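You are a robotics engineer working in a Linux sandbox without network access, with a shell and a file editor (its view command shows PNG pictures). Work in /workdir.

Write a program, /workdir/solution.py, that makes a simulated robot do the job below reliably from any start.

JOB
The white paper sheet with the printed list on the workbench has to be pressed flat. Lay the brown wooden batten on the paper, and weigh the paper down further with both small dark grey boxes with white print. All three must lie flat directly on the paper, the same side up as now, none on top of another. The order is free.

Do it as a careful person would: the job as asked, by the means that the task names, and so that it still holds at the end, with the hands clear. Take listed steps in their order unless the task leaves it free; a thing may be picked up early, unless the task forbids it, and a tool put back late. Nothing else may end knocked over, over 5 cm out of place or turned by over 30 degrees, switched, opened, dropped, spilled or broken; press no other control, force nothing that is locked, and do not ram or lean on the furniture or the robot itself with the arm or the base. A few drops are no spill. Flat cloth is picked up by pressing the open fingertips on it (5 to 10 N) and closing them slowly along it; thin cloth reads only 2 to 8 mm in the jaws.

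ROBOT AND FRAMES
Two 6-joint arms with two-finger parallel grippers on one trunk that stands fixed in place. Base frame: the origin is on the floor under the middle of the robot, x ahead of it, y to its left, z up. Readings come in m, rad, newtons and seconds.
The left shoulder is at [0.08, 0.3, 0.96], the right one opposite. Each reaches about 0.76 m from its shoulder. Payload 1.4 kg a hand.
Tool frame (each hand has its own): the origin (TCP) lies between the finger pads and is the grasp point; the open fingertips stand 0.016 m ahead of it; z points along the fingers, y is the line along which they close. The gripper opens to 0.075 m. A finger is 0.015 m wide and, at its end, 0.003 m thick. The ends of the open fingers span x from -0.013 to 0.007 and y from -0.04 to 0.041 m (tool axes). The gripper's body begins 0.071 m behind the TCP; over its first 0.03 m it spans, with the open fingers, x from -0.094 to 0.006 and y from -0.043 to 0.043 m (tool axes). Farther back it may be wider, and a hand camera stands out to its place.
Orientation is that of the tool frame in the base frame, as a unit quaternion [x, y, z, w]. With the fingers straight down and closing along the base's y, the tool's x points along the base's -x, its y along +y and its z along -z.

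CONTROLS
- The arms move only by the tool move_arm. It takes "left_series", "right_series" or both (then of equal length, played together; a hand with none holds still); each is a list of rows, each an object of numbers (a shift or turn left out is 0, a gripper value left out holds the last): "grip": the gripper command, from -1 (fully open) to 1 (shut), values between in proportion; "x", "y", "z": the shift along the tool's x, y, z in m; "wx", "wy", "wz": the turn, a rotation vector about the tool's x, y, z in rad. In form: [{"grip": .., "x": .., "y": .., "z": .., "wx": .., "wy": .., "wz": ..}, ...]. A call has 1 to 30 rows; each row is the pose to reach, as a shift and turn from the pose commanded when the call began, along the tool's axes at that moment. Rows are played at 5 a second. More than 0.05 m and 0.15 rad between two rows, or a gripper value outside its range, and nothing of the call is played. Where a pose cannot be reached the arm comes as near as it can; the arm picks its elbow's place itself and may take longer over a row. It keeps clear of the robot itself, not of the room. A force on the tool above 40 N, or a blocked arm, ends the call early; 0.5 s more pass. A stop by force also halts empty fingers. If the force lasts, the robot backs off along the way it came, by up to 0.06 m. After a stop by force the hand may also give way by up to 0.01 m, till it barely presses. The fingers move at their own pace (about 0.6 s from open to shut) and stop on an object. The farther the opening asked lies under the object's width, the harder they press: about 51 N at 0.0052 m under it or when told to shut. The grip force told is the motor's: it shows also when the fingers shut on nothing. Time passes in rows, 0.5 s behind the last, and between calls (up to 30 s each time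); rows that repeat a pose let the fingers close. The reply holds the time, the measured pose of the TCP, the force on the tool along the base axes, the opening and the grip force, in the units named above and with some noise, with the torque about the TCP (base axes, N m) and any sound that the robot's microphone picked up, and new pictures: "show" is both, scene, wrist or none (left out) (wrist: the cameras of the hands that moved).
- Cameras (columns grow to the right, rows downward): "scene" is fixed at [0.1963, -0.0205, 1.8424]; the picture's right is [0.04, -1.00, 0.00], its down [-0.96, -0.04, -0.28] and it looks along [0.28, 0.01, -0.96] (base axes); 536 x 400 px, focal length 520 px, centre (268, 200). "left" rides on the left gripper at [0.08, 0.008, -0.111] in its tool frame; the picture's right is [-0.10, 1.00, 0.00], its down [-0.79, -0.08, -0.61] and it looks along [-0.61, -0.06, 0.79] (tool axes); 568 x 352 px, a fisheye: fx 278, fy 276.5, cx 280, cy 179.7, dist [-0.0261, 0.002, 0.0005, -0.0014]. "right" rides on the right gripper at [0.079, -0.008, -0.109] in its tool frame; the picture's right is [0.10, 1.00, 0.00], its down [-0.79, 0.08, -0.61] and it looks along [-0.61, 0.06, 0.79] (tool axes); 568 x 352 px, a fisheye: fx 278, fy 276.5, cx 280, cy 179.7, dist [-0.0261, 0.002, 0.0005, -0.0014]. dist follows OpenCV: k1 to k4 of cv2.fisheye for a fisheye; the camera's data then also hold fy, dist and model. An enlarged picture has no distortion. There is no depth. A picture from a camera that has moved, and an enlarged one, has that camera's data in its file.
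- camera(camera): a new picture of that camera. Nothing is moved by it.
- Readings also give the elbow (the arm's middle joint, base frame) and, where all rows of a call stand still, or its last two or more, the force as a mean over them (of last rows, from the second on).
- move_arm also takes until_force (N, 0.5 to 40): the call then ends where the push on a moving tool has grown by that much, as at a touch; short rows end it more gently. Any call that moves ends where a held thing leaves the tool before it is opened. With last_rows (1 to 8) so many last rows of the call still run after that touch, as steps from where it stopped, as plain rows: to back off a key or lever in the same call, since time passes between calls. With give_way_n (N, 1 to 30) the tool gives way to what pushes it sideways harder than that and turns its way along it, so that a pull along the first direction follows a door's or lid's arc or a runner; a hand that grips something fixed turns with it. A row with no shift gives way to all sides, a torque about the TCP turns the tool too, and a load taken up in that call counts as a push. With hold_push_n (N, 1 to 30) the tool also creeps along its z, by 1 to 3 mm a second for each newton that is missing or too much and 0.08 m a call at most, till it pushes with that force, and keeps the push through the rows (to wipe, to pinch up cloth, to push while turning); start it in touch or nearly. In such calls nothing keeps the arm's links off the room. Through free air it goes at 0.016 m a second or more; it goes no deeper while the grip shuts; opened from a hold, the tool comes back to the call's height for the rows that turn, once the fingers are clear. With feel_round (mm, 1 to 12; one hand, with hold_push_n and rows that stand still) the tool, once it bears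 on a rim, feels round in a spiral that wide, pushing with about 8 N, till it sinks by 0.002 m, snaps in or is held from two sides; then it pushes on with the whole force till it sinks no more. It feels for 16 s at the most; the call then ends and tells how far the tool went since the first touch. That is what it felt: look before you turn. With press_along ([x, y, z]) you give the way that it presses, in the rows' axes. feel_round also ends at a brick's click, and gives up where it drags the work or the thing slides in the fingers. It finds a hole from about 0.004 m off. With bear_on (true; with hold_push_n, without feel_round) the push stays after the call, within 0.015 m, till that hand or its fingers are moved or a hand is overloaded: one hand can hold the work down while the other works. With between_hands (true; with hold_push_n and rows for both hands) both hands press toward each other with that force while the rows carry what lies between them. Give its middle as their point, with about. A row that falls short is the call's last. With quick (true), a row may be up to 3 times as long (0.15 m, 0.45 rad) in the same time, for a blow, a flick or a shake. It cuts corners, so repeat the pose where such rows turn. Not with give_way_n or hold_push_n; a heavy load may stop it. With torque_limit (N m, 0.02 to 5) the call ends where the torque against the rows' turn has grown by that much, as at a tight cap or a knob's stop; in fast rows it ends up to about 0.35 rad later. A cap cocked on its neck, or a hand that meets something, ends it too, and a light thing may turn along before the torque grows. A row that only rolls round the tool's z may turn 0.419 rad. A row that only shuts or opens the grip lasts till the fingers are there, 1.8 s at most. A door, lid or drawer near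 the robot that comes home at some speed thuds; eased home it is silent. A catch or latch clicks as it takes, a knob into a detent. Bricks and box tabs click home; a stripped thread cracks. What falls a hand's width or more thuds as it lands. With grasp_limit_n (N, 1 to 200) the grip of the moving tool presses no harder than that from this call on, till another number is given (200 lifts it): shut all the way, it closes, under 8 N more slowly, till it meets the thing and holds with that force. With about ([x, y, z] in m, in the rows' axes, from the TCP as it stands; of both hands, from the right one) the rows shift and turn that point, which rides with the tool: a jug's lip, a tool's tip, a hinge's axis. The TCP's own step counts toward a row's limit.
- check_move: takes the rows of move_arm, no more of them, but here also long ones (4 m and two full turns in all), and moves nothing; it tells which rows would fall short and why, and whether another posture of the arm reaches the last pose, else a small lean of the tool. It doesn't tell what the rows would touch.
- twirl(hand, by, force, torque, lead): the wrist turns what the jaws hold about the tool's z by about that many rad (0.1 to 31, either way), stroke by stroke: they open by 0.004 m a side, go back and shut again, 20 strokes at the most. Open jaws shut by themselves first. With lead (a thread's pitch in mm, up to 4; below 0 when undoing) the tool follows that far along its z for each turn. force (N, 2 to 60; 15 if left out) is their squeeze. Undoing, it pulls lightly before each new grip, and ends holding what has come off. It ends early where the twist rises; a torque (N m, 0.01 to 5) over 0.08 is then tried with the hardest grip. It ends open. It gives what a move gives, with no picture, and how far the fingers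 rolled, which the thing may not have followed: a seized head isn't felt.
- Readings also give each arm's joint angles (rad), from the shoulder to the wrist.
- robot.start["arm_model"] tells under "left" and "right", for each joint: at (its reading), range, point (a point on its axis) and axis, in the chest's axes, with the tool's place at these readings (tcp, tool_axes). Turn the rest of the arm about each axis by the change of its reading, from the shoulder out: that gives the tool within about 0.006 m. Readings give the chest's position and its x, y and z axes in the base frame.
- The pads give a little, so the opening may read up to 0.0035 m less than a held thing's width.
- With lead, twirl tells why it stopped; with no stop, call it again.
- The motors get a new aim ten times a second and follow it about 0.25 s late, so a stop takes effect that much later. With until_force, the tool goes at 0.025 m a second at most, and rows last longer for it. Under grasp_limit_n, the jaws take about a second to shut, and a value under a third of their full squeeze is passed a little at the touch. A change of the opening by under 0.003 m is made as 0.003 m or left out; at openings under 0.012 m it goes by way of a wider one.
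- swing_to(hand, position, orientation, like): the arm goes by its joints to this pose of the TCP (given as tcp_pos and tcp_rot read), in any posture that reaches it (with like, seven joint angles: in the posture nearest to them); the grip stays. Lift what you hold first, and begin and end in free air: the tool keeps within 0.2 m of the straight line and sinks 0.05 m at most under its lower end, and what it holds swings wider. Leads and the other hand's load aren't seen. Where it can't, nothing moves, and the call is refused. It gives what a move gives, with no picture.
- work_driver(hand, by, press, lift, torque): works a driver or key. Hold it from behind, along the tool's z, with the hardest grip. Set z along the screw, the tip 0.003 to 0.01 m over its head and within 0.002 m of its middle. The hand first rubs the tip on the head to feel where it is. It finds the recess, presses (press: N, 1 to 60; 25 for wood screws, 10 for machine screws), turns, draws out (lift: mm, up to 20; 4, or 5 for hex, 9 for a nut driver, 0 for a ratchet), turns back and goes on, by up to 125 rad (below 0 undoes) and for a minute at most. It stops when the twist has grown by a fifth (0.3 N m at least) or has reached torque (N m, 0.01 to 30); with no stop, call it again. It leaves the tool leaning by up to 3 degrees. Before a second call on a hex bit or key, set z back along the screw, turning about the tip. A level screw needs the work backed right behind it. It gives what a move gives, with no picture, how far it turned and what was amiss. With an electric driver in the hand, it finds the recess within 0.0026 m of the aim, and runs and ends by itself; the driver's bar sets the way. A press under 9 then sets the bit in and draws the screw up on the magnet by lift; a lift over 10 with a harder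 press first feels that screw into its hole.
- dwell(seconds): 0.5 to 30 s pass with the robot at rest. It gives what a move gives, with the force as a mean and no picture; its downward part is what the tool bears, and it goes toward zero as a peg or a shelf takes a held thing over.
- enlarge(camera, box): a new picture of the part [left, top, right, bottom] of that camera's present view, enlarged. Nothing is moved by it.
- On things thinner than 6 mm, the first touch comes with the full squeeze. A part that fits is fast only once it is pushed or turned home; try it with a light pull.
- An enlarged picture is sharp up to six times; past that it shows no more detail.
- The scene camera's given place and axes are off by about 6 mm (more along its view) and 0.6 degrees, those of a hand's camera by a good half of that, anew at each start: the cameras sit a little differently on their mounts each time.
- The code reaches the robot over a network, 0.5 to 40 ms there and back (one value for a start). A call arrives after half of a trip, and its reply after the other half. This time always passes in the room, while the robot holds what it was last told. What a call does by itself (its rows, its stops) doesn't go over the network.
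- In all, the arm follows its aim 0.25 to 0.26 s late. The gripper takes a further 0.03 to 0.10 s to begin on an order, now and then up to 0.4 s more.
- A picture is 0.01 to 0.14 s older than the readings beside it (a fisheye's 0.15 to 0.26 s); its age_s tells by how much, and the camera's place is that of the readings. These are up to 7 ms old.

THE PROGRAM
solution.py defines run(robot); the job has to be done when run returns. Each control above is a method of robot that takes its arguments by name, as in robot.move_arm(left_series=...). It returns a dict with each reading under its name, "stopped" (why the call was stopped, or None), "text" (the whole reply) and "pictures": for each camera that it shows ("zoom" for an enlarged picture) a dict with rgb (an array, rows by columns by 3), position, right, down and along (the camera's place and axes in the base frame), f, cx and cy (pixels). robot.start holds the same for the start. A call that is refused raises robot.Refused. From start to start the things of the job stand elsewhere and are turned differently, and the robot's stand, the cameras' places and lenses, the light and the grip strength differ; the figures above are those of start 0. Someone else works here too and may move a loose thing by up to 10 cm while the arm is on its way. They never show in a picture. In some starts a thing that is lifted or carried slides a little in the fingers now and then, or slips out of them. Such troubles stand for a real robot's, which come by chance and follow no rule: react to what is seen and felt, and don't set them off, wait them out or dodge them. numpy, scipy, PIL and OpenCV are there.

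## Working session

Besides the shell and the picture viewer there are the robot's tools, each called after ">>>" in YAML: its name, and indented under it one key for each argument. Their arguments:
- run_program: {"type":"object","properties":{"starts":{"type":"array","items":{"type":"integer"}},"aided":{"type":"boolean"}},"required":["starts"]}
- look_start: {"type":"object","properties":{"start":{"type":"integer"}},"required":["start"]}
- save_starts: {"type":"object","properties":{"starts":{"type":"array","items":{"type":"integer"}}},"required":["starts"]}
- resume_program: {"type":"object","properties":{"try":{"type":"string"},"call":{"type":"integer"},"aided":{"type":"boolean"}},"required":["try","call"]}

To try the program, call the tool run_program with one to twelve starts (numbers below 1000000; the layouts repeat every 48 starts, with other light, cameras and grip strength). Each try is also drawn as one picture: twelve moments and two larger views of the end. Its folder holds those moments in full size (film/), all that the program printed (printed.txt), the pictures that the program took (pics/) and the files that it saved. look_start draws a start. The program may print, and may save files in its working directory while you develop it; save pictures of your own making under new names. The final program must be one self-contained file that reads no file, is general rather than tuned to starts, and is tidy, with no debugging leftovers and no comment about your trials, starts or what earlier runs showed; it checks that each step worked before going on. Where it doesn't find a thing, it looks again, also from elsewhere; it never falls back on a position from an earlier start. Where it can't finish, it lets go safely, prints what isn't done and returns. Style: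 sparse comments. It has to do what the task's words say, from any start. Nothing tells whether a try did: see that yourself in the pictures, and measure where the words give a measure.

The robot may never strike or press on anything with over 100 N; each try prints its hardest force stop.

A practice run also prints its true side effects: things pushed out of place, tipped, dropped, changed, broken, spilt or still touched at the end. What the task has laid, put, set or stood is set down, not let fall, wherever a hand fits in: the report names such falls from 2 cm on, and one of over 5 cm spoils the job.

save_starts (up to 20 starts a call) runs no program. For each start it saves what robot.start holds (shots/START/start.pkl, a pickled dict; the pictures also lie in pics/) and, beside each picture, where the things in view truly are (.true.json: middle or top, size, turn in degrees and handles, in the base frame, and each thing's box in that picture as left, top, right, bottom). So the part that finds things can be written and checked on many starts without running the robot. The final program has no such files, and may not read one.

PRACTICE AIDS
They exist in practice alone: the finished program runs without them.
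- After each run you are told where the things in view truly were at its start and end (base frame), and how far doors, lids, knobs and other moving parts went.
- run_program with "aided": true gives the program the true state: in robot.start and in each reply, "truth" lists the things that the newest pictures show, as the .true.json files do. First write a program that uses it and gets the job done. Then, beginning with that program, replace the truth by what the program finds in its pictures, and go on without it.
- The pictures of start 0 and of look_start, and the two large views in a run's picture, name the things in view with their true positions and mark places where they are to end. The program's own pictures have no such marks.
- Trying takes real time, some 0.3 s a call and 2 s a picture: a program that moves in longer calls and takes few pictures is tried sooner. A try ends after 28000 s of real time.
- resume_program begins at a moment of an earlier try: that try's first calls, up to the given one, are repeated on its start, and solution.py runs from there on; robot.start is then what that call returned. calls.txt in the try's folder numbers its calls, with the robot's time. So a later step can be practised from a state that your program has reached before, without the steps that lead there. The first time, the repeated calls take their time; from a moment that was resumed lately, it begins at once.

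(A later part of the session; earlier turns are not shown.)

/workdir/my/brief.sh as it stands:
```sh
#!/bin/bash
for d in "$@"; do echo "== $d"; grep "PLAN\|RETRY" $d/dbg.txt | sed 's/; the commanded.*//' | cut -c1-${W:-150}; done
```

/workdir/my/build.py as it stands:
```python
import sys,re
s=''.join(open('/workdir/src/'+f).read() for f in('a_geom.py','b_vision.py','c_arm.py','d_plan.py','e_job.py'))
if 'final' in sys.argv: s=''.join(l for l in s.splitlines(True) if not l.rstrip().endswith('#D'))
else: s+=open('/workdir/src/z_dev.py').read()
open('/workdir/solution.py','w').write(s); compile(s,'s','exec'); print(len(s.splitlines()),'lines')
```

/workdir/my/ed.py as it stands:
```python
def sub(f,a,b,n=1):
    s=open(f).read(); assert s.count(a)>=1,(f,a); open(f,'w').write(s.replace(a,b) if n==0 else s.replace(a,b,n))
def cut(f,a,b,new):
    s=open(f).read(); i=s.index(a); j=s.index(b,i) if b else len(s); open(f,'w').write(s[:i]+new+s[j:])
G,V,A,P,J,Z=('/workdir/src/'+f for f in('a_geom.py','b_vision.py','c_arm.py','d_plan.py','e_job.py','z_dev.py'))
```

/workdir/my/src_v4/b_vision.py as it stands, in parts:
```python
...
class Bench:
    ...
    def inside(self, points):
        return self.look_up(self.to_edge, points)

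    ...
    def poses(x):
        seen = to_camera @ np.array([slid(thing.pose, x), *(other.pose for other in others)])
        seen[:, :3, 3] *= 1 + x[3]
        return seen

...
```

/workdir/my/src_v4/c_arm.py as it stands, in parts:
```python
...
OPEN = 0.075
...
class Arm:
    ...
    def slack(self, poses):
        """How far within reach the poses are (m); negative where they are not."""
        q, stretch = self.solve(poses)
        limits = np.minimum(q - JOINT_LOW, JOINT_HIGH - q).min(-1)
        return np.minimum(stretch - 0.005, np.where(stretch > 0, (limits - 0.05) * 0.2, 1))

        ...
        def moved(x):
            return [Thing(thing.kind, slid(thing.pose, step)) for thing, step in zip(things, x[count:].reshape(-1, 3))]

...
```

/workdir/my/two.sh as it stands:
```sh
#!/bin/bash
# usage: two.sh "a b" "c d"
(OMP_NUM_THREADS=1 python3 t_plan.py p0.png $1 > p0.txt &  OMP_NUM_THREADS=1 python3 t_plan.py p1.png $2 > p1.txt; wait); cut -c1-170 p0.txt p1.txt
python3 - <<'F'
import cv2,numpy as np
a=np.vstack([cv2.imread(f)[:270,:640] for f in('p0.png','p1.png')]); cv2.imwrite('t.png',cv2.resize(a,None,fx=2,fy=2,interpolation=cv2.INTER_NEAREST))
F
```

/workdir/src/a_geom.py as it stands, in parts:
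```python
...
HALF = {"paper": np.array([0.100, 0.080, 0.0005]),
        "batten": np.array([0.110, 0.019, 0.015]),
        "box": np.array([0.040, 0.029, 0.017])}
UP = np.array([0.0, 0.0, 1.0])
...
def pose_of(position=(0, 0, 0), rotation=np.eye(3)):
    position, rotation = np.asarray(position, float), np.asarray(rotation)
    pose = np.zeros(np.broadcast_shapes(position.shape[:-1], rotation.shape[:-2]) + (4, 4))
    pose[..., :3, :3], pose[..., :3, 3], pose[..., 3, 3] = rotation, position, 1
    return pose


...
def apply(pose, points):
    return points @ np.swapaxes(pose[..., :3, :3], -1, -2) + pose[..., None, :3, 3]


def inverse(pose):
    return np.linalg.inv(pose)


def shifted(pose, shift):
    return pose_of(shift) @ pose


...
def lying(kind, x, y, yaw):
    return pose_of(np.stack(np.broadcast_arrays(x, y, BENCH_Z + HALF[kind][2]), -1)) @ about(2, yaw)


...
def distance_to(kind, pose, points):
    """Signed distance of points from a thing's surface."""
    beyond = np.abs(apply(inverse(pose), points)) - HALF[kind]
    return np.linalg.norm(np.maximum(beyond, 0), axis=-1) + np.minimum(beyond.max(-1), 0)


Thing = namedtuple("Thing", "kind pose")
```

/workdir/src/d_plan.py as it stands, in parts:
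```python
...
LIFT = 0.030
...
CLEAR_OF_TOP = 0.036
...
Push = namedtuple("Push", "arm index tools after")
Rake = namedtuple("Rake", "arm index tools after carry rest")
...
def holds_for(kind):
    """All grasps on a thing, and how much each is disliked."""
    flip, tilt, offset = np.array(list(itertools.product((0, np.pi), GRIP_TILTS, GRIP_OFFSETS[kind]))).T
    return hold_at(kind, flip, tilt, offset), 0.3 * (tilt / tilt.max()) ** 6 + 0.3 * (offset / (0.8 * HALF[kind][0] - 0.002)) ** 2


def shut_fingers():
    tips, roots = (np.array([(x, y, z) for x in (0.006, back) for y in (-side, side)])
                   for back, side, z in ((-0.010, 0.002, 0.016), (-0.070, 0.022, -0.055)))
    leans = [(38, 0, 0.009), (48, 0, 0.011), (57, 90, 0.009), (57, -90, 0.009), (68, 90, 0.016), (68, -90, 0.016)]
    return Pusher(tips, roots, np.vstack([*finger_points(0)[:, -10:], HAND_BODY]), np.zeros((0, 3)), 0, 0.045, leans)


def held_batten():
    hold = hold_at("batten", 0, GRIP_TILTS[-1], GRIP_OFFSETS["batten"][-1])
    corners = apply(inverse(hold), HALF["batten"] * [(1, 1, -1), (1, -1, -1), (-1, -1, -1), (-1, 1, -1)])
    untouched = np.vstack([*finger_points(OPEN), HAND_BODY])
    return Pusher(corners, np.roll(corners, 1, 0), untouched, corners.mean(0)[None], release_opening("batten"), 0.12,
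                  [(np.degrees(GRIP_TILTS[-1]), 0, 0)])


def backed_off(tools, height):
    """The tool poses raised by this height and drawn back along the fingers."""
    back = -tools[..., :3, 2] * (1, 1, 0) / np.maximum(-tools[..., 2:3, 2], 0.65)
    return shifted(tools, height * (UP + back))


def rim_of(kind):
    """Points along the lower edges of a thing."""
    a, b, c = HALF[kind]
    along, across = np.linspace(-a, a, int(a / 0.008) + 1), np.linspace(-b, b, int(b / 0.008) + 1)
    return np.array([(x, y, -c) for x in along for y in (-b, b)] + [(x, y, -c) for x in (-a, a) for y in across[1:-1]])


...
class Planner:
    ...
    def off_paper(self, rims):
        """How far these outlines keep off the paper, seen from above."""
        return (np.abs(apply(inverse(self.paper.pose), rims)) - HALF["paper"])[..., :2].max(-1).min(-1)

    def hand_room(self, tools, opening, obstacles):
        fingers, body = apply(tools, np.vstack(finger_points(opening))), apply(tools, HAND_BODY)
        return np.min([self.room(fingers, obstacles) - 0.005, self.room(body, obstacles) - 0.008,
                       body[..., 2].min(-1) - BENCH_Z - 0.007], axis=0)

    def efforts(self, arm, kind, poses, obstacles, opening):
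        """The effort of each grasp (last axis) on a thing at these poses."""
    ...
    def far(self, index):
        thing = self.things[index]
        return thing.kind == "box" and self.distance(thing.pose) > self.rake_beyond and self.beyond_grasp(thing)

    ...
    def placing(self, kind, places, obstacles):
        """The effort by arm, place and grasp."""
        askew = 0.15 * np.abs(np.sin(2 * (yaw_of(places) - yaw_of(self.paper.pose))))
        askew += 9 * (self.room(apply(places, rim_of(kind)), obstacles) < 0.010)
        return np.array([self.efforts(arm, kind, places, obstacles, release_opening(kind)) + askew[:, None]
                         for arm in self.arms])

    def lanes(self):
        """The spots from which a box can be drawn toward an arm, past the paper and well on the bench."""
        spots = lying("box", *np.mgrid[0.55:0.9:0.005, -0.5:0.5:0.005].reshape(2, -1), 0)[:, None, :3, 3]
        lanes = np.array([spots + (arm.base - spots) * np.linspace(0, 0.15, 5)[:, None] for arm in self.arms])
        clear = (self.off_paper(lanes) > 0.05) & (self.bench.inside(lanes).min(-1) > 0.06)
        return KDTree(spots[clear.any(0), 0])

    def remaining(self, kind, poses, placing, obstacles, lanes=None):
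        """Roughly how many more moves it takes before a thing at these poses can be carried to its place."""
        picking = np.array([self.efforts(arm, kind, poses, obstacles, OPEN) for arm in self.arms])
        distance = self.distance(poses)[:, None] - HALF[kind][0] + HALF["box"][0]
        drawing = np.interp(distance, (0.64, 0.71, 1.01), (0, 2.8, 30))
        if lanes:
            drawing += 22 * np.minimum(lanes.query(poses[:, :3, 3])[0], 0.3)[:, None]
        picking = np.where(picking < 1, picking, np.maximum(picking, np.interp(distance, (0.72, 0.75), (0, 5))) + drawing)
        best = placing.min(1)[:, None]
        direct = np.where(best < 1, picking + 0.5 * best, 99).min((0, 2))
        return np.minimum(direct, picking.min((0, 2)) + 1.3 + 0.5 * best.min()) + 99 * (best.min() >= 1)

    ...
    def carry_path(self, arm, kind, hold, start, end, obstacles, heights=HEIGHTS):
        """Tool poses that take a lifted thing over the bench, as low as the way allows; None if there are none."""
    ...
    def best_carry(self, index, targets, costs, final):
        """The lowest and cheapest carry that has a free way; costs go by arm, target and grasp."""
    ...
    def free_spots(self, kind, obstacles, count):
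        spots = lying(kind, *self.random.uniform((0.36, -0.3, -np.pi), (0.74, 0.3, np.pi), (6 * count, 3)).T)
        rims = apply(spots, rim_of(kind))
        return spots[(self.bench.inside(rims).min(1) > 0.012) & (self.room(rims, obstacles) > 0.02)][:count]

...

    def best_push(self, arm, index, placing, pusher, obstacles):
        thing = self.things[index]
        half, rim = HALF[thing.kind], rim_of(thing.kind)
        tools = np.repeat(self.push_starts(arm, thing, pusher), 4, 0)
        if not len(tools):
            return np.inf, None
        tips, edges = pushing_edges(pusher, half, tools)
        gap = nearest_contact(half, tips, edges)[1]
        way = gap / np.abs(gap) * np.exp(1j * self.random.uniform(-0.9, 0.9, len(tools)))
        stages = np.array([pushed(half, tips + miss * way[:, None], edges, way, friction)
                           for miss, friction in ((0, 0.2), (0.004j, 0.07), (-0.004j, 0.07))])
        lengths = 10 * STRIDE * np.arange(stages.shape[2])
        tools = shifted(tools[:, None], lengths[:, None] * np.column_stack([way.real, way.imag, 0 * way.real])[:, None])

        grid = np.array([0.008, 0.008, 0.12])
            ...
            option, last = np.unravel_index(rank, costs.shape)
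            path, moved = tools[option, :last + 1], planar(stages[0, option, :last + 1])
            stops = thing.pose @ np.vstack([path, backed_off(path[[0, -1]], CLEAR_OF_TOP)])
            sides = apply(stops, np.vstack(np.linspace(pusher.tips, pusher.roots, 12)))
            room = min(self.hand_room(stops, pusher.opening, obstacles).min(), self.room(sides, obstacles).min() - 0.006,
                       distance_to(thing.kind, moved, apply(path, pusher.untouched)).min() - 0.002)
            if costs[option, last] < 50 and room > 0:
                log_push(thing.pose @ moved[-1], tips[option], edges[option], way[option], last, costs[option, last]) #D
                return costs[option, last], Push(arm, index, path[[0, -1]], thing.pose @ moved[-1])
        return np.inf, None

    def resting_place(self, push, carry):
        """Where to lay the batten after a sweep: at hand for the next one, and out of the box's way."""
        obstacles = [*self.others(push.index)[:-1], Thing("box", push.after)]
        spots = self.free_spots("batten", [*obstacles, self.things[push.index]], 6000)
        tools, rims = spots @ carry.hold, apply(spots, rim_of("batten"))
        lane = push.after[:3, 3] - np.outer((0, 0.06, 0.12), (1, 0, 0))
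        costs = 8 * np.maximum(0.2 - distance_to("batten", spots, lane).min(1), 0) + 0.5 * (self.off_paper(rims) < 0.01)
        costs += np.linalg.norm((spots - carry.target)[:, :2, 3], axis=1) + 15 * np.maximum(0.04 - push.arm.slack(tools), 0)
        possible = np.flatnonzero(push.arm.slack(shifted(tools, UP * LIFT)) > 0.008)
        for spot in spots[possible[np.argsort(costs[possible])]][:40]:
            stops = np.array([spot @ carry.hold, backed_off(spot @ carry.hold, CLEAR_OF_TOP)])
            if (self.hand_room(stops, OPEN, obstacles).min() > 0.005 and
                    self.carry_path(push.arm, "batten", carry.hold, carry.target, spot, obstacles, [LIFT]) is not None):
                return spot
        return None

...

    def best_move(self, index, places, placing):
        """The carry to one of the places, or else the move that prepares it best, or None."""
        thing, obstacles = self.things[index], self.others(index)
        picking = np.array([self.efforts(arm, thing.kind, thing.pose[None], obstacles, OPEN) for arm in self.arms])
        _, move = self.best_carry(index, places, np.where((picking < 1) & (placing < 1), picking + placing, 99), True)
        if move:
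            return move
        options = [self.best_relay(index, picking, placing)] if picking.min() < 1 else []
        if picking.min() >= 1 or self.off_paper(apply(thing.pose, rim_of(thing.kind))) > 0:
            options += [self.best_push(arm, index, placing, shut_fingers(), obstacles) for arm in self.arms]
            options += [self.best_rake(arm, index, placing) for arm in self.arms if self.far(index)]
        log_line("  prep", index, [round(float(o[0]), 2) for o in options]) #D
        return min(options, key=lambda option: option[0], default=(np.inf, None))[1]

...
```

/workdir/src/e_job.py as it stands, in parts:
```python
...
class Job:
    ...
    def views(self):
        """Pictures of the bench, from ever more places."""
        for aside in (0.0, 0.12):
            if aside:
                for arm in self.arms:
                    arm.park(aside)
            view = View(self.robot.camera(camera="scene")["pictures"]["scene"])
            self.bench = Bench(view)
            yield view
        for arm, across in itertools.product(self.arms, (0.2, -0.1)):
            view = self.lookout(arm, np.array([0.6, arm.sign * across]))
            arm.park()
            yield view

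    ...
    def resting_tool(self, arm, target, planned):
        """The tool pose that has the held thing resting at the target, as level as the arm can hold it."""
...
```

View /workdir/my/t.png

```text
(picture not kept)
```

```bash
cd /workdir/my; cat /tmp/bash_jobs.1000/6019fb2f1885/rc 2>/dev/null; cut -c1-170 p0.txt p1.txt; pgrep -af t_plan
```

```text
0
12 RELAY2r39 Ra1r55 Pu2r48 Pu1l57 Pu1l68 Pu1l68 Pu1l68 Ra1r55 Pu2r48 Pu1l57 Pu1l68 Pu1l68 Ra1r55 C1l55 C0r55 C0r55 LOOP 118s
36 RELAY2r50 Ra1r55 RELAY2r50 Pu1l68 Ra1r55 Ra1r55 Pu1l68 Ra1r55 Ra1r55 RELAY2r50 Pu1l68 Pu1l68 Pu1l68 Pu1l68 C2l45 C0r39 LOOP 132s
39 Ra1l55 Pu1l68 C0r50 C2l50 C0l50 C1r55 30s
12 RELAY2r39 C2l50 RELAY2l50 Ra1r55 Pu2r48 Pu1l68 Pu1l68 Pu1l68 C2l55 C0r50 C0l50 NONE NONE NONE Pu1l68 NONE LOOP 163s
36 RELAY2r50 Ra1r55 RELAY2r50 Ra1r55 RELAY2r50 Ra1r55 RELAY2r50 Ra1r55 RELAY2r50 Pu1l68 Ra1r55 Pu1l68 Pu1l68 Ra1r55 C1l55 C2r45 LOOP 122s
39 Ra1l55 Pu1l68 C0r50 C2l50 C0l50 C1r55 26s
12 RELAY2r39 C2l50 C0r55 C0l50 NONE NONE NONE NONE Pu1l68 NONE NONE RELAY2l33 C2l39 NONE NONE RELAY2l39 LOOP 163s
36 RELAY2r50 Ra1r55 RELAY2r50 Pu1l57 Ra1r55 Pu1l68 Pu1l68 Pu1l68 Pu1l68 Pu1l68 Pu1l68 Pu1l68 Pu1l68 Pu1l68 Ra1r55 Pu1l68 LOOP 99s
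39 Ra1r55 RELAY2r45 Ra1l55 Pu1l57 Pu1l68 C2r50 C1l55 RELAY0r50 C0l45^ 49s
12 RELAY2r39 Ra1r55 Pu1l68 Ra1r55 Pu1l68 Pu1l68 Ra1r55 Ra1r55 Pu1l68 C0r55 C0l39 C1l55 C2l55^ 86s
36 RELAY2r50 Ra1r55 RELAY2r45 Ra1r55 Pu1l68 Pu1l68 Pu1l68 Ra1r55 Ra1r55 Pu1l68 Ra1r55 Pu1l68 Ra1r55 RELAY2r50 Pu1l68 C2r45 LOOP 146s
39 Ra1r55 Ra1r55 C2l50 C1l55 C0r50 30s
12 RELAY2r39 Ra1r55 Pu2r48 Pu2r48 Pu2r48 Pu1l57 Pu1l57 Pu1l57 Ra1r55 Pu1l68 Pu1l68 Ra1r55 RELAY2r55 Pu1l57 Ra1r55 Pu1l68 LOOP 137s
36 RELAY2r50 Ra1r55 RELAY2r50 Ra1r55 RELAY2r50 Ra1r55 RELAY2r50 Pu1l68 Ra1l55 Ra1r55 Pu1l57 Pu1l57 Pu1l57 C1l55 C0r45 C2r50 LOOP 127s
39 Ra1l55 Pu1r68 C2l45 C1r55 RELAY0r50 C0l45 33s
12 RELAY2r45 Ra1r55 Pu1l57 C2l55 RELAY2l39 C2l39 C0r50 C0l50 NONE NONE NONE RELAY2l39 C2l39 NONE NONE NONE LOOP 154s
36 RELAY2r50 Ra1r55 RELAY2r50 Pu1l68 Ra1r55 RELAY2r50 Ra1l55 Ra1l55 Pu1l68 Pu1l68 Pu1l68 C2r45 C0r45^ C0l50 C1l55^ 77s
39 Ra1l55 Pu1l68 C2l45 C0r50 RELAY1r55 C1l50 25s
```

```bash
cd /workdir/my && python3 - <<'F'
import cv2,numpy as np
a=cv2.imread('p0.png'); a=np.vstack([a[:200,:640],a[:200,960:1600]]); cv2.imwrite('t.png',cv2.resize(a,None,fx=2,fy=2,interpolation=cv2.INTER_NEAREST))
F
V=1 K=3 N=0.008 OMP_NUM_THREADS=1 python3 t_plan.py /tmp/x.png 36 12 | grep -v steps | cut -c1-160; W=140 ./brief.sh ../runs/023_start12 ../runs/023_start36
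```

```text
  prep 2 [1.91, inf, 2.56]
  prep 1 [inf, inf, 13.83, 14.94]
RELAY2r50 [ 0.63 -0.15] 147 eff [np.float64(0.59), np.float64(0.27)]
  prep 2 [inf, inf, inf]
  prep 1 [15.41, inf, inf, 14.93]
Ra1r55 [0.79 0.17] 51 eff [np.float64(5.45), np.float64(5.58)]
  prep 2 [2.09, inf, inf]
  prep 1 [13.91, inf, 13.07, inf]
RELAY2r50 [ 0.68 -0.07] 167 eff [np.float64(0.66), np.float64(0.4)]
36 RELAY2r50 Ra1r55 RELAY2r50 LOOP 23s
  prep 2 [1.33, 1.82, 1.65]
  prep 1 [inf, inf, 13.16, 15.31]
RELAY2r39 [ 0.61 -0.15] 166 eff [np.float64(0.67), np.float64(0.04)]
  prep 2 [inf, inf, inf]
  prep 1 [inf, inf, inf, 15.32]
Ra1r55 [0.8  0.25] 106 eff [np.float64(6.31), np.float64(10.27)]
  prep 2 [1.98, 1.83, 1.72]
  prep 1 [13.87, inf, 10.65, inf]
Pu2r48 [0.73 0.02] 2 eff [np.float64(0.78), np.float64(0.84)]
12 RELAY2r39 Ra1r55 Pu2r48 LOOP 30s
== ../runs/023_start12
PLAN 15 RELAY off 30 batten right tilt 45 slack 107 (586,-158,21) -> (627,-162,169) got (626,-163,169)
PLAN 35 CARRY off 95 batten left tilt 55 slack 24 (626,-163,169) -> (598,170,4) got (597,168,4)
PLAN 56 RAKE tip 87-39j way 99 len 105 box left tilt 55 slack 2 (823,183,124) -> (781,120,150) got (795,133,154)
PLAN 86 RAKE tip 12+103j way -49 len 105 box left tilt 55 slack 21 (795,133,154) -> (761,216,176) got (776,207,172)
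PLAN 118 CARRY off 18 box right tilt 55 slack 38 (700,-273,5) -> (560,86,19) got (560,87,19)
PLAN 139 CARRY off 0 box left tilt 50 slack 94 (560,87,19) -> (655,84,4) got (656,83,4)
PLAN 161 CARRY off 43 box left tilt 55 slack 17 (777,208,170) -> (555,76,4) got (555,75,4)
== ../runs/023_start36
PLAN 15 RELAY off 75 batten right tilt 50 slack 24 (707,-171,49) -> (601,-107,177) got (601,-105,178)
PLAN 36 RAKE tip 75+77j way 169 len 90 box left tilt 55 slack 33 (780,156,59) -> (733,94,55) got (747,108,58)
PLAN 68 PUSH tip 130-11j way 171 len 30 batten right tilt 38 slack 87 (682,-119,177) -> (699,-121,177) got (703,-120,176)
PLAN 80 RAKE tip -111-12j way 84 len 105 box right tilt 55 slack 66 (747,108,58) -> (711,164,16) got (726,157,18)
PLAN 106 CARRY off 36 box left tilt 55 slack 14 (726,157,18) -> (632,75,4) got (636,75,4)
PLAN 128 CARRY off 0 box right tilt 45 slack 63 (544,-193,72) -> (539,59,19) got (540,59,19)
PLAN 151 CARRY off 55 batten right tilt 50 slack 34 (704,-117,177) -> (589,-18,4) got (589,-17,4)
```

View /workdir/my/t.png

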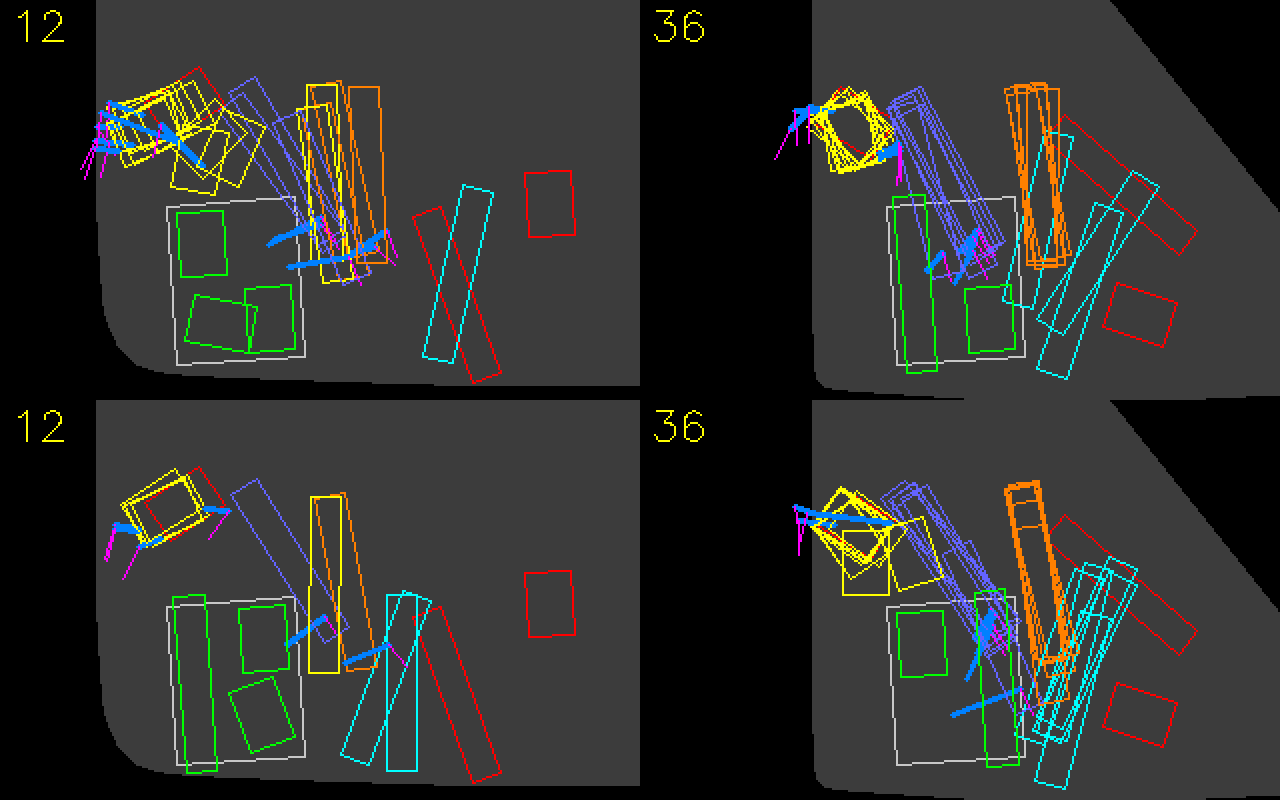

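```bash
cd /workdir/my && cat > /tmp/e.py <<'F'
from ed import *
cut(P,'''    def lanes(self):''','''    def remaining(''','''    def lanes(self):
        """The spots from which a box can be drawn toward an arm, past the paper and well on the bench."""
        spots, clear = lying("box", *np.mgrid[0.55:0.9:0.005, -0.5:0.5:0.005].reshape(2, -1), 0)[:, None, :3, 3], []
        for arm in self.arms:
            inward = (arm.base - spots) * (1, 1, 0)
            share = np.maximum(1 - 0.6 / np.linalg.norm(inward, axis=-1, keepdims=True), 0)
            lanes = spots + inward * share * np.linspace(0, 1, 8)[:, None]
            clear.append((self.off_paper(lanes) > 0.05) & (self.bench.inside(lanes).min(-1) > 0.06))
        return KDTree(spots[np.any(clear, 0), 0])

''')
sub(P,'''    def best_push(self, arm, index, placing, pusher, obstacles):
''','''    def pushes(self, arm, index, placing, pusher, obstacles):
        """The pushes that help, with their costs, best first."""
''')
sub(P,'''        if not len(tools):
            return np.inf, None
''','''        if not len(tools):
            return
''')
sub(P,'''                return costs[option, last], Push(arm, index, path[[0, -1]], thing.pose @ moved[-1])
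        return np.inf, None
''','''                yield costs[option, last], Push(arm, index, path[[0, -1]], thing.pose @ moved[-1])
''')
cut(P,'''    def resting_place(''','''    def best_move(''','''    def resting_tool(self, push, hold):
        """The tool pose that lays the batten by after a sweep: at hand, and out of the box's way. None if there is none."""
        box, others = self.things[push.index], self.others(push.index)[:-1]
        start, obstacles = box.pose @ push.tools[0] @ inverse(hold), [*others, box, Thing("box", push.after)]
        spots = self.free_spots("batten", obstacles, 6000)
        spots = spots[push.arm.slack(shifted(spots @ hold, UP * LIFT)) > 0.008]
        lane = push.after[:3, 3] - np.outer((0, 0.06, 0.12), (1, 0, 0))
        costs = (8 * np.maximum(0.17 - distance_to("batten", spots, lane).min(1), 0) +
                 0.3 * (self.off_paper(apply(spots, rim_of("batten"))) < 0.01) +
                 15 * np.maximum(0.04 - push.arm.slack(spots @ hold), 0) +
                 3 * np.linalg.norm((spots - start)[:, :2, 3], axis=1))
        for spot in spots[np.argsort(costs)[:30]]:
            tool = spot @ hold
            if (self.hand_room(np.array([tool, backed_off(tool, CLEAR_OF_TOP)]), OPEN, obstacles).min() > 0.005 and
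                    self.carry_path(push.arm, "batten", hold, start, spot, obstacles, [LIFT]) is not None):
                return tool
        return None

    def best_rake(self, arm, index, placing):
        """A sweep of the batten that draws a far box nearer, or the move that brings the batten to hand for it."""
        batten, holds = len(self.things) - 1, holds_for("batten")[0]
        ends, obstacles = [len(holds) // 2 - 1, len(holds) - 1], self.others(batten)
        picking = self.efforts(arm, "batten", self.things[batten].pose, obstacles, OPEN)[ends]
        costs = np.full((len(self.arms), len(ends), len(holds)), 99.0)
        costs[self.arms.index(arm), (0, 1), ends] = np.where(picking < 1, picking, 99)
        pushes = self.pushes(arm, index, placing, held_batten(), self.others(index)[:-1])
        for cost, push in itertools.islice(pushes, 0, 40, 8):
            rest = self.resting_tool(push, holds[-1])
            if rest is None:
                continue
            _, carry = self.best_carry(batten, self.things[index].pose @ push.tools[0] @ inverse(holds[ends]), costs, True)
            if carry:
                return cost + 0.6, Rake(*push, carry, rest @ inverse(carry.hold))
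            places = rest @ inverse(holds[ends])
            move = self.best_move(batten, places, self.placing("batten", places, obstacles))
            if move:
                return cost + 1.2, move
        return np.inf, None

''')
sub(P,'''            options += [self.best_push(arm, index, placing, shut_fingers(), obstacles) for arm in self.arms]
            options += [self.best_rake(arm, index, placing) for arm in self.arms if self.far(index)]
''','''            for arm in self.arms:
                options += itertools.islice(self.pushes(arm, index, placing, shut_fingers(), obstacles), 1)
                if self.far(index) and self.things[-1].kind == "batten":
                    options.append(self.best_rake(arm, index, placing))
''')
sub(P,'[round(float(o[0]), 2) for o in options]','[(round(float(o[0]), 2), o[1] and type(o[1]).__name__[:2] + o[1].arm.side[0]) for o in options]')
F
PYTHONPATH=. python3 /tmp/e.py && cd .. && python3 my/build.py && cd my && time N=0.008 ./two.sh "12 36 112 136" "312 336 412 436"
```

```text
1483 lines
12 RELAY2r50 Ra1l55 Ra1l55 Ra1l55 C2l50 C0r50 C0l50 C1l55^ 44s
36 C2r55^ Ra1l55 C0r39 NONE NONE Ra1l55 NONE NONE Ra1l55 NONE NONE Ra1l55 NONE NONE Ra1l55 NONE LOOP 290s
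12 RELAY2r50 Ra1l55 Ra1l55 C2l50 C0r50 C0l50 C1l55^ 29s
36 RELAY2r50 C2l39 Ra1l55 Ra1l55 Pu1l68 Pu1l57 Ra1r55 Pu1l57 Pu1l68 C0r45 C2r50 C0l50 C1l55^ 79s
12 RELAY2r45 C2l45 Ra1l55 Ra1l55 C1l55 C0r55 C1l45 C0r55 C2l55^ 50s
36 RELAY2r50 Ra1l55 Ra1l55 C2r50 Ra1l55 Ra1r55 Pu1l68 Pu1l57 C0r45 C0r45 C2r55 C1l55^ 80s
12 RELAY2r39 Ra1l55 C2l50 Pu2l48 Ra1r55 Pu1l68 C1l55 C0r55 C0r55 C0l33 C2r55 60s
36 RELAY2r50 C2l39 Ra1l55 Ra1l55 Ra1r55 Pu1l68 Pu1l68 C0r45 C0r45 C1l55 C2r50^ 62s
real	7m23.556s
user	11m15.607s
sys	0m14.358s
```

```bash
cd /workdir/my && python3 - <<'F'
import cv2,numpy as np
a=np.vstack([np.hstack([cv2.imread(f)[:200,x:x+320] for x in (320,960)]) for f in ('p0.png','p1.png')]); cv2.imwrite('t.png',cv2.resize(a,None,fx=2,fy=2,interpolation=cv2.INTER_NEAREST))
F
(V=1 K=5 N=0.008 OMP_NUM_THREADS=1 python3 t_plan.py /tmp/x.png 36 > h0.txt & V=1 K=7 N=0.008 OMP_NUM_THREADS=1 python3 t_plan.py /tmp/y.png 336 > h1.txt; wait); cat h0.txt h1.txt | grep -v steps | sed 's/np.float64//g' | cut -c1-160 | uniq
```

```text
  prep 1 [(17.84, 'Pul'), (15.32, 'Car'), (17.94, 'Rar')]
C2r55^ [0.58 0.16] 8 eff [(0.01), (0.75)]
  prep 1 [(18.05, 'Pul'), (14.46, 'Ral'), (18.85, 'Car')]
Ra1l55 [0.75 0.08] 58 eff [(6.37), (4.07)]
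  prep 1 [(inf, None), (inf, None)]
C0r39 [ 0.55 -0.01] 4 eff [(0.12), (0.04)]
  prep 1 [(inf, None), (inf, None)]
  prep 2 [(inf, None)]
  prep 1 [(inf, None), (inf, None)]
  prep 2 [(inf, None)]
  prep 1 [(inf, None), (inf, None)]
36 C2r55^ Ra1l55 C0r39 NONE NONE LOOP 71s
  prep 2 [(1.75, 'Car'), (2.59, 'Pur')]
  prep 1 [(17.1, 'Pul'), (15.41, 'Car'), (17.64, 'Rar')]
RELAY2r50 [ 0.6  -0.11] 169 eff [(0.29), (0.07)]
  prep 1 [(17.26, 'Pul'), (14.96, 'Ral'), (17.56, 'Rar')]
Ra1l55 [0.75 0.07] 61 eff [(6.18), (4.29)]
  prep 2 [(1.52, 'Cal'), (1.92, 'Pul'), (2.1, 'Pur')]
  prep 1 [(13.72, 'Ral'), (14.32, 'Cal')]
Ra1l55 [0.75 0.09] 61 eff [(5.96), (4.41)]
  prep 1 [(inf, None), (inf, None)]
C2r50 [ 0.6  -0.02] 4 eff [(0.15), (0.13)]
  prep 1 [(13.31, 'Ral'), (inf, None)]
Ra1l55 [0.74 0.15] 56 eff [(4.57), (4.59)]
  prep 1 [(12.28, 'Pul'), (12.33, 'Ral'), (11.77, 'Rar')]
Ra1r55 [0.72 0.16] 43 eff [(2.96), (4.09)]
  prep 1 [(2.23, 'Pul'), (6.9, 'Car'), (11.86, 'Car')]
Pu1l68 [0.74 0.13] 19 eff [(1.97), (4.15)]
36 RELAY2r50 Ra1l55 Ra1l55 C2r50 Ra1l55 Ra1r55 Pu1l68 LOOP 57s
```

View /workdir/my/t.png

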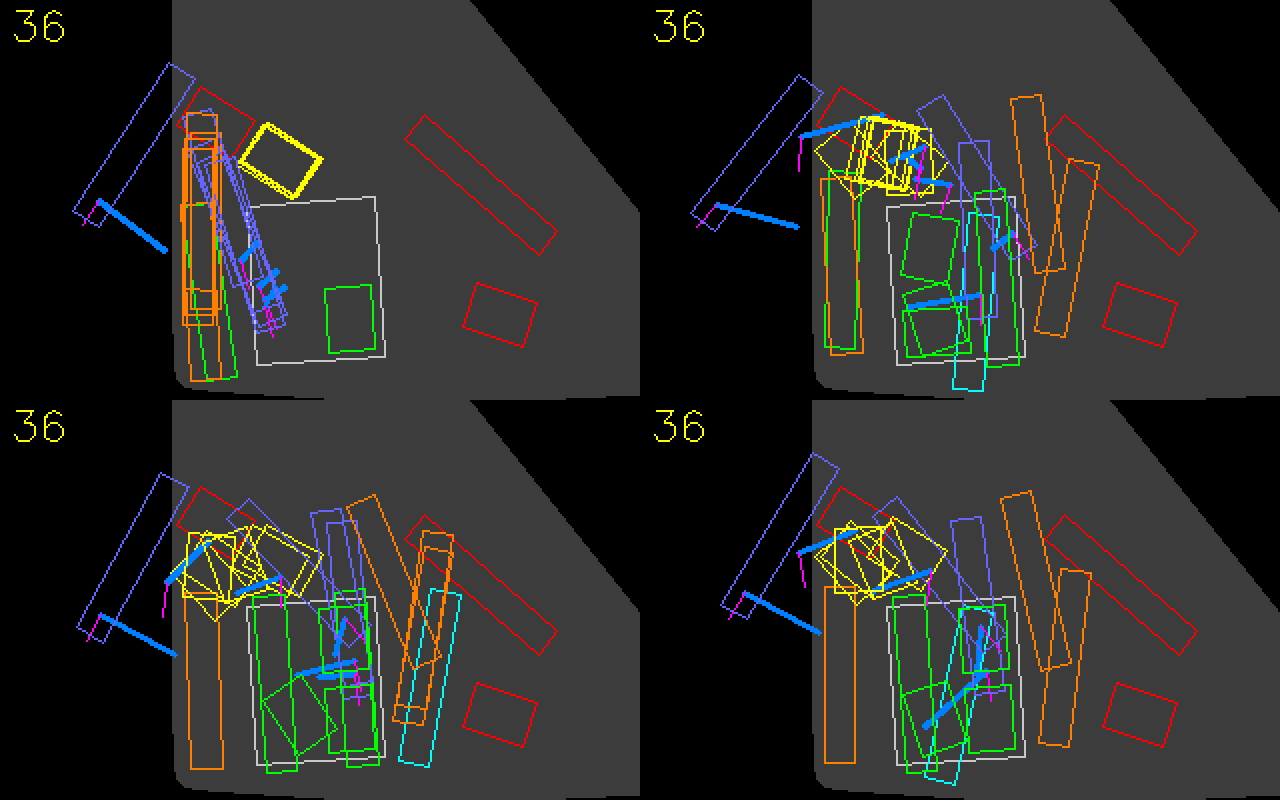

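```bash
cd /workdir/my && cat > /tmp/e.py <<'F'
from ed import *
cut(P,'''        distance = self.distance(poses)[:, None] - HALF[kind][0]''','''        best = placing.min(1)[:, None]''','''        detour, entry = lanes.query(poses[:, :3, 3]) if lanes else (np.zeros(len(poses)), None)
        distance = self.distance(pose_of(lanes.data[entry]) if lanes else poses) - HALF[kind][0] + HALF["box"][0]
        least = np.interp(distance, (0.72, 0.75), (0, 5))[:, None]
        drawing = np.interp(distance, (0.64, 0.71, 1.01), (0, 2.8, 30)) + 22 * np.minimum(detour, 0.4)
        picking = np.where(picking < 1, picking, np.maximum(picking, least) + drawing[:, None])
''')
sub(P,'''        costs = (8 * np.maximum(0.17 - distance_to("batten", spots, lane).min(1), 0) +
                 0.3 * (self.off_paper(apply(spots, rim_of("batten"))) < 0.01) +
''','''        rims = apply(spots, rim_of("batten"))
        costs = (8 * np.maximum(0.17 - distance_to("batten", spots, lane).min(1), 0) +
                 0.3 * (self.off_paper(rims) < 0.01) + 30 * np.maximum(0.04 - self.bench.inside(rims).min(1), 0) +
''')
F
PYTHONPATH=. python3 /tmp/e.py && cd .. && python3 my/build.py && cd my && time K=12 N=0.008 timeout 570 ./two.sh "36 12 136 45 236" "336 112 436 145 39"; python3 - <<'F'
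import cv2,numpy as np
a=np.vstack([cv2.imread(f)[:220,60:1280] for f in('p0.png','p1.png')]); cv2.imwrite('t.png',a)
F
```

```text
1484 lines
36 C2r55^ Pu1l68 Ra1l55 Ra1l55 Ra1l55 Pu1r68 C0r39 C2l50 C1r55 40s
12 Pu1l68 RELAY2r45 Ra1l55 Ra1l55 Ra1l55 C2l45 C0r50 C0l50 C1r55 38s
36 RELAY2r50 Pu1l68 Pu1l68 Ra1l55 Ra1l55 Pu1r57 C0r39 C2l50 C1r55 44s
45 Pu1l68 Ra1l55 Pu1l68 C2l45 C1l55 C0l55 28s
36 Pu1l68 Pu1l68 RELAY2r50 C2l50 Ra1l55 Ra1l55 C0r45 C2l45 C1r55 53s
36 RELAY2r50 Pu1l68 Pu1l57 Ra1l55 Ra1l55 C0r39 C2l50 C1r55 40s
12 RELAY2r39 Pu1l68 Ra1l55 Ra1l55 Ra1l55 Pu1l68 C0r50 C2l45 C0l50 C1r55 50s
36 RELAY2r50 C2l39 Ra1l55 Ra1l55 Ra1l55 Ra1l55 C0r39 C2l50 C1r55 43s
45 Pu1l68 Ra1l55 Pu1l57 Pu1l68 C2l45 C1l55 C0l55 38s
39 Ra1l55 Pu1l68 C0r50 C2l45 C0l50 C1r55 22s
real	3m24.879s
user	6m26.476s
sys	0m8.849s
```

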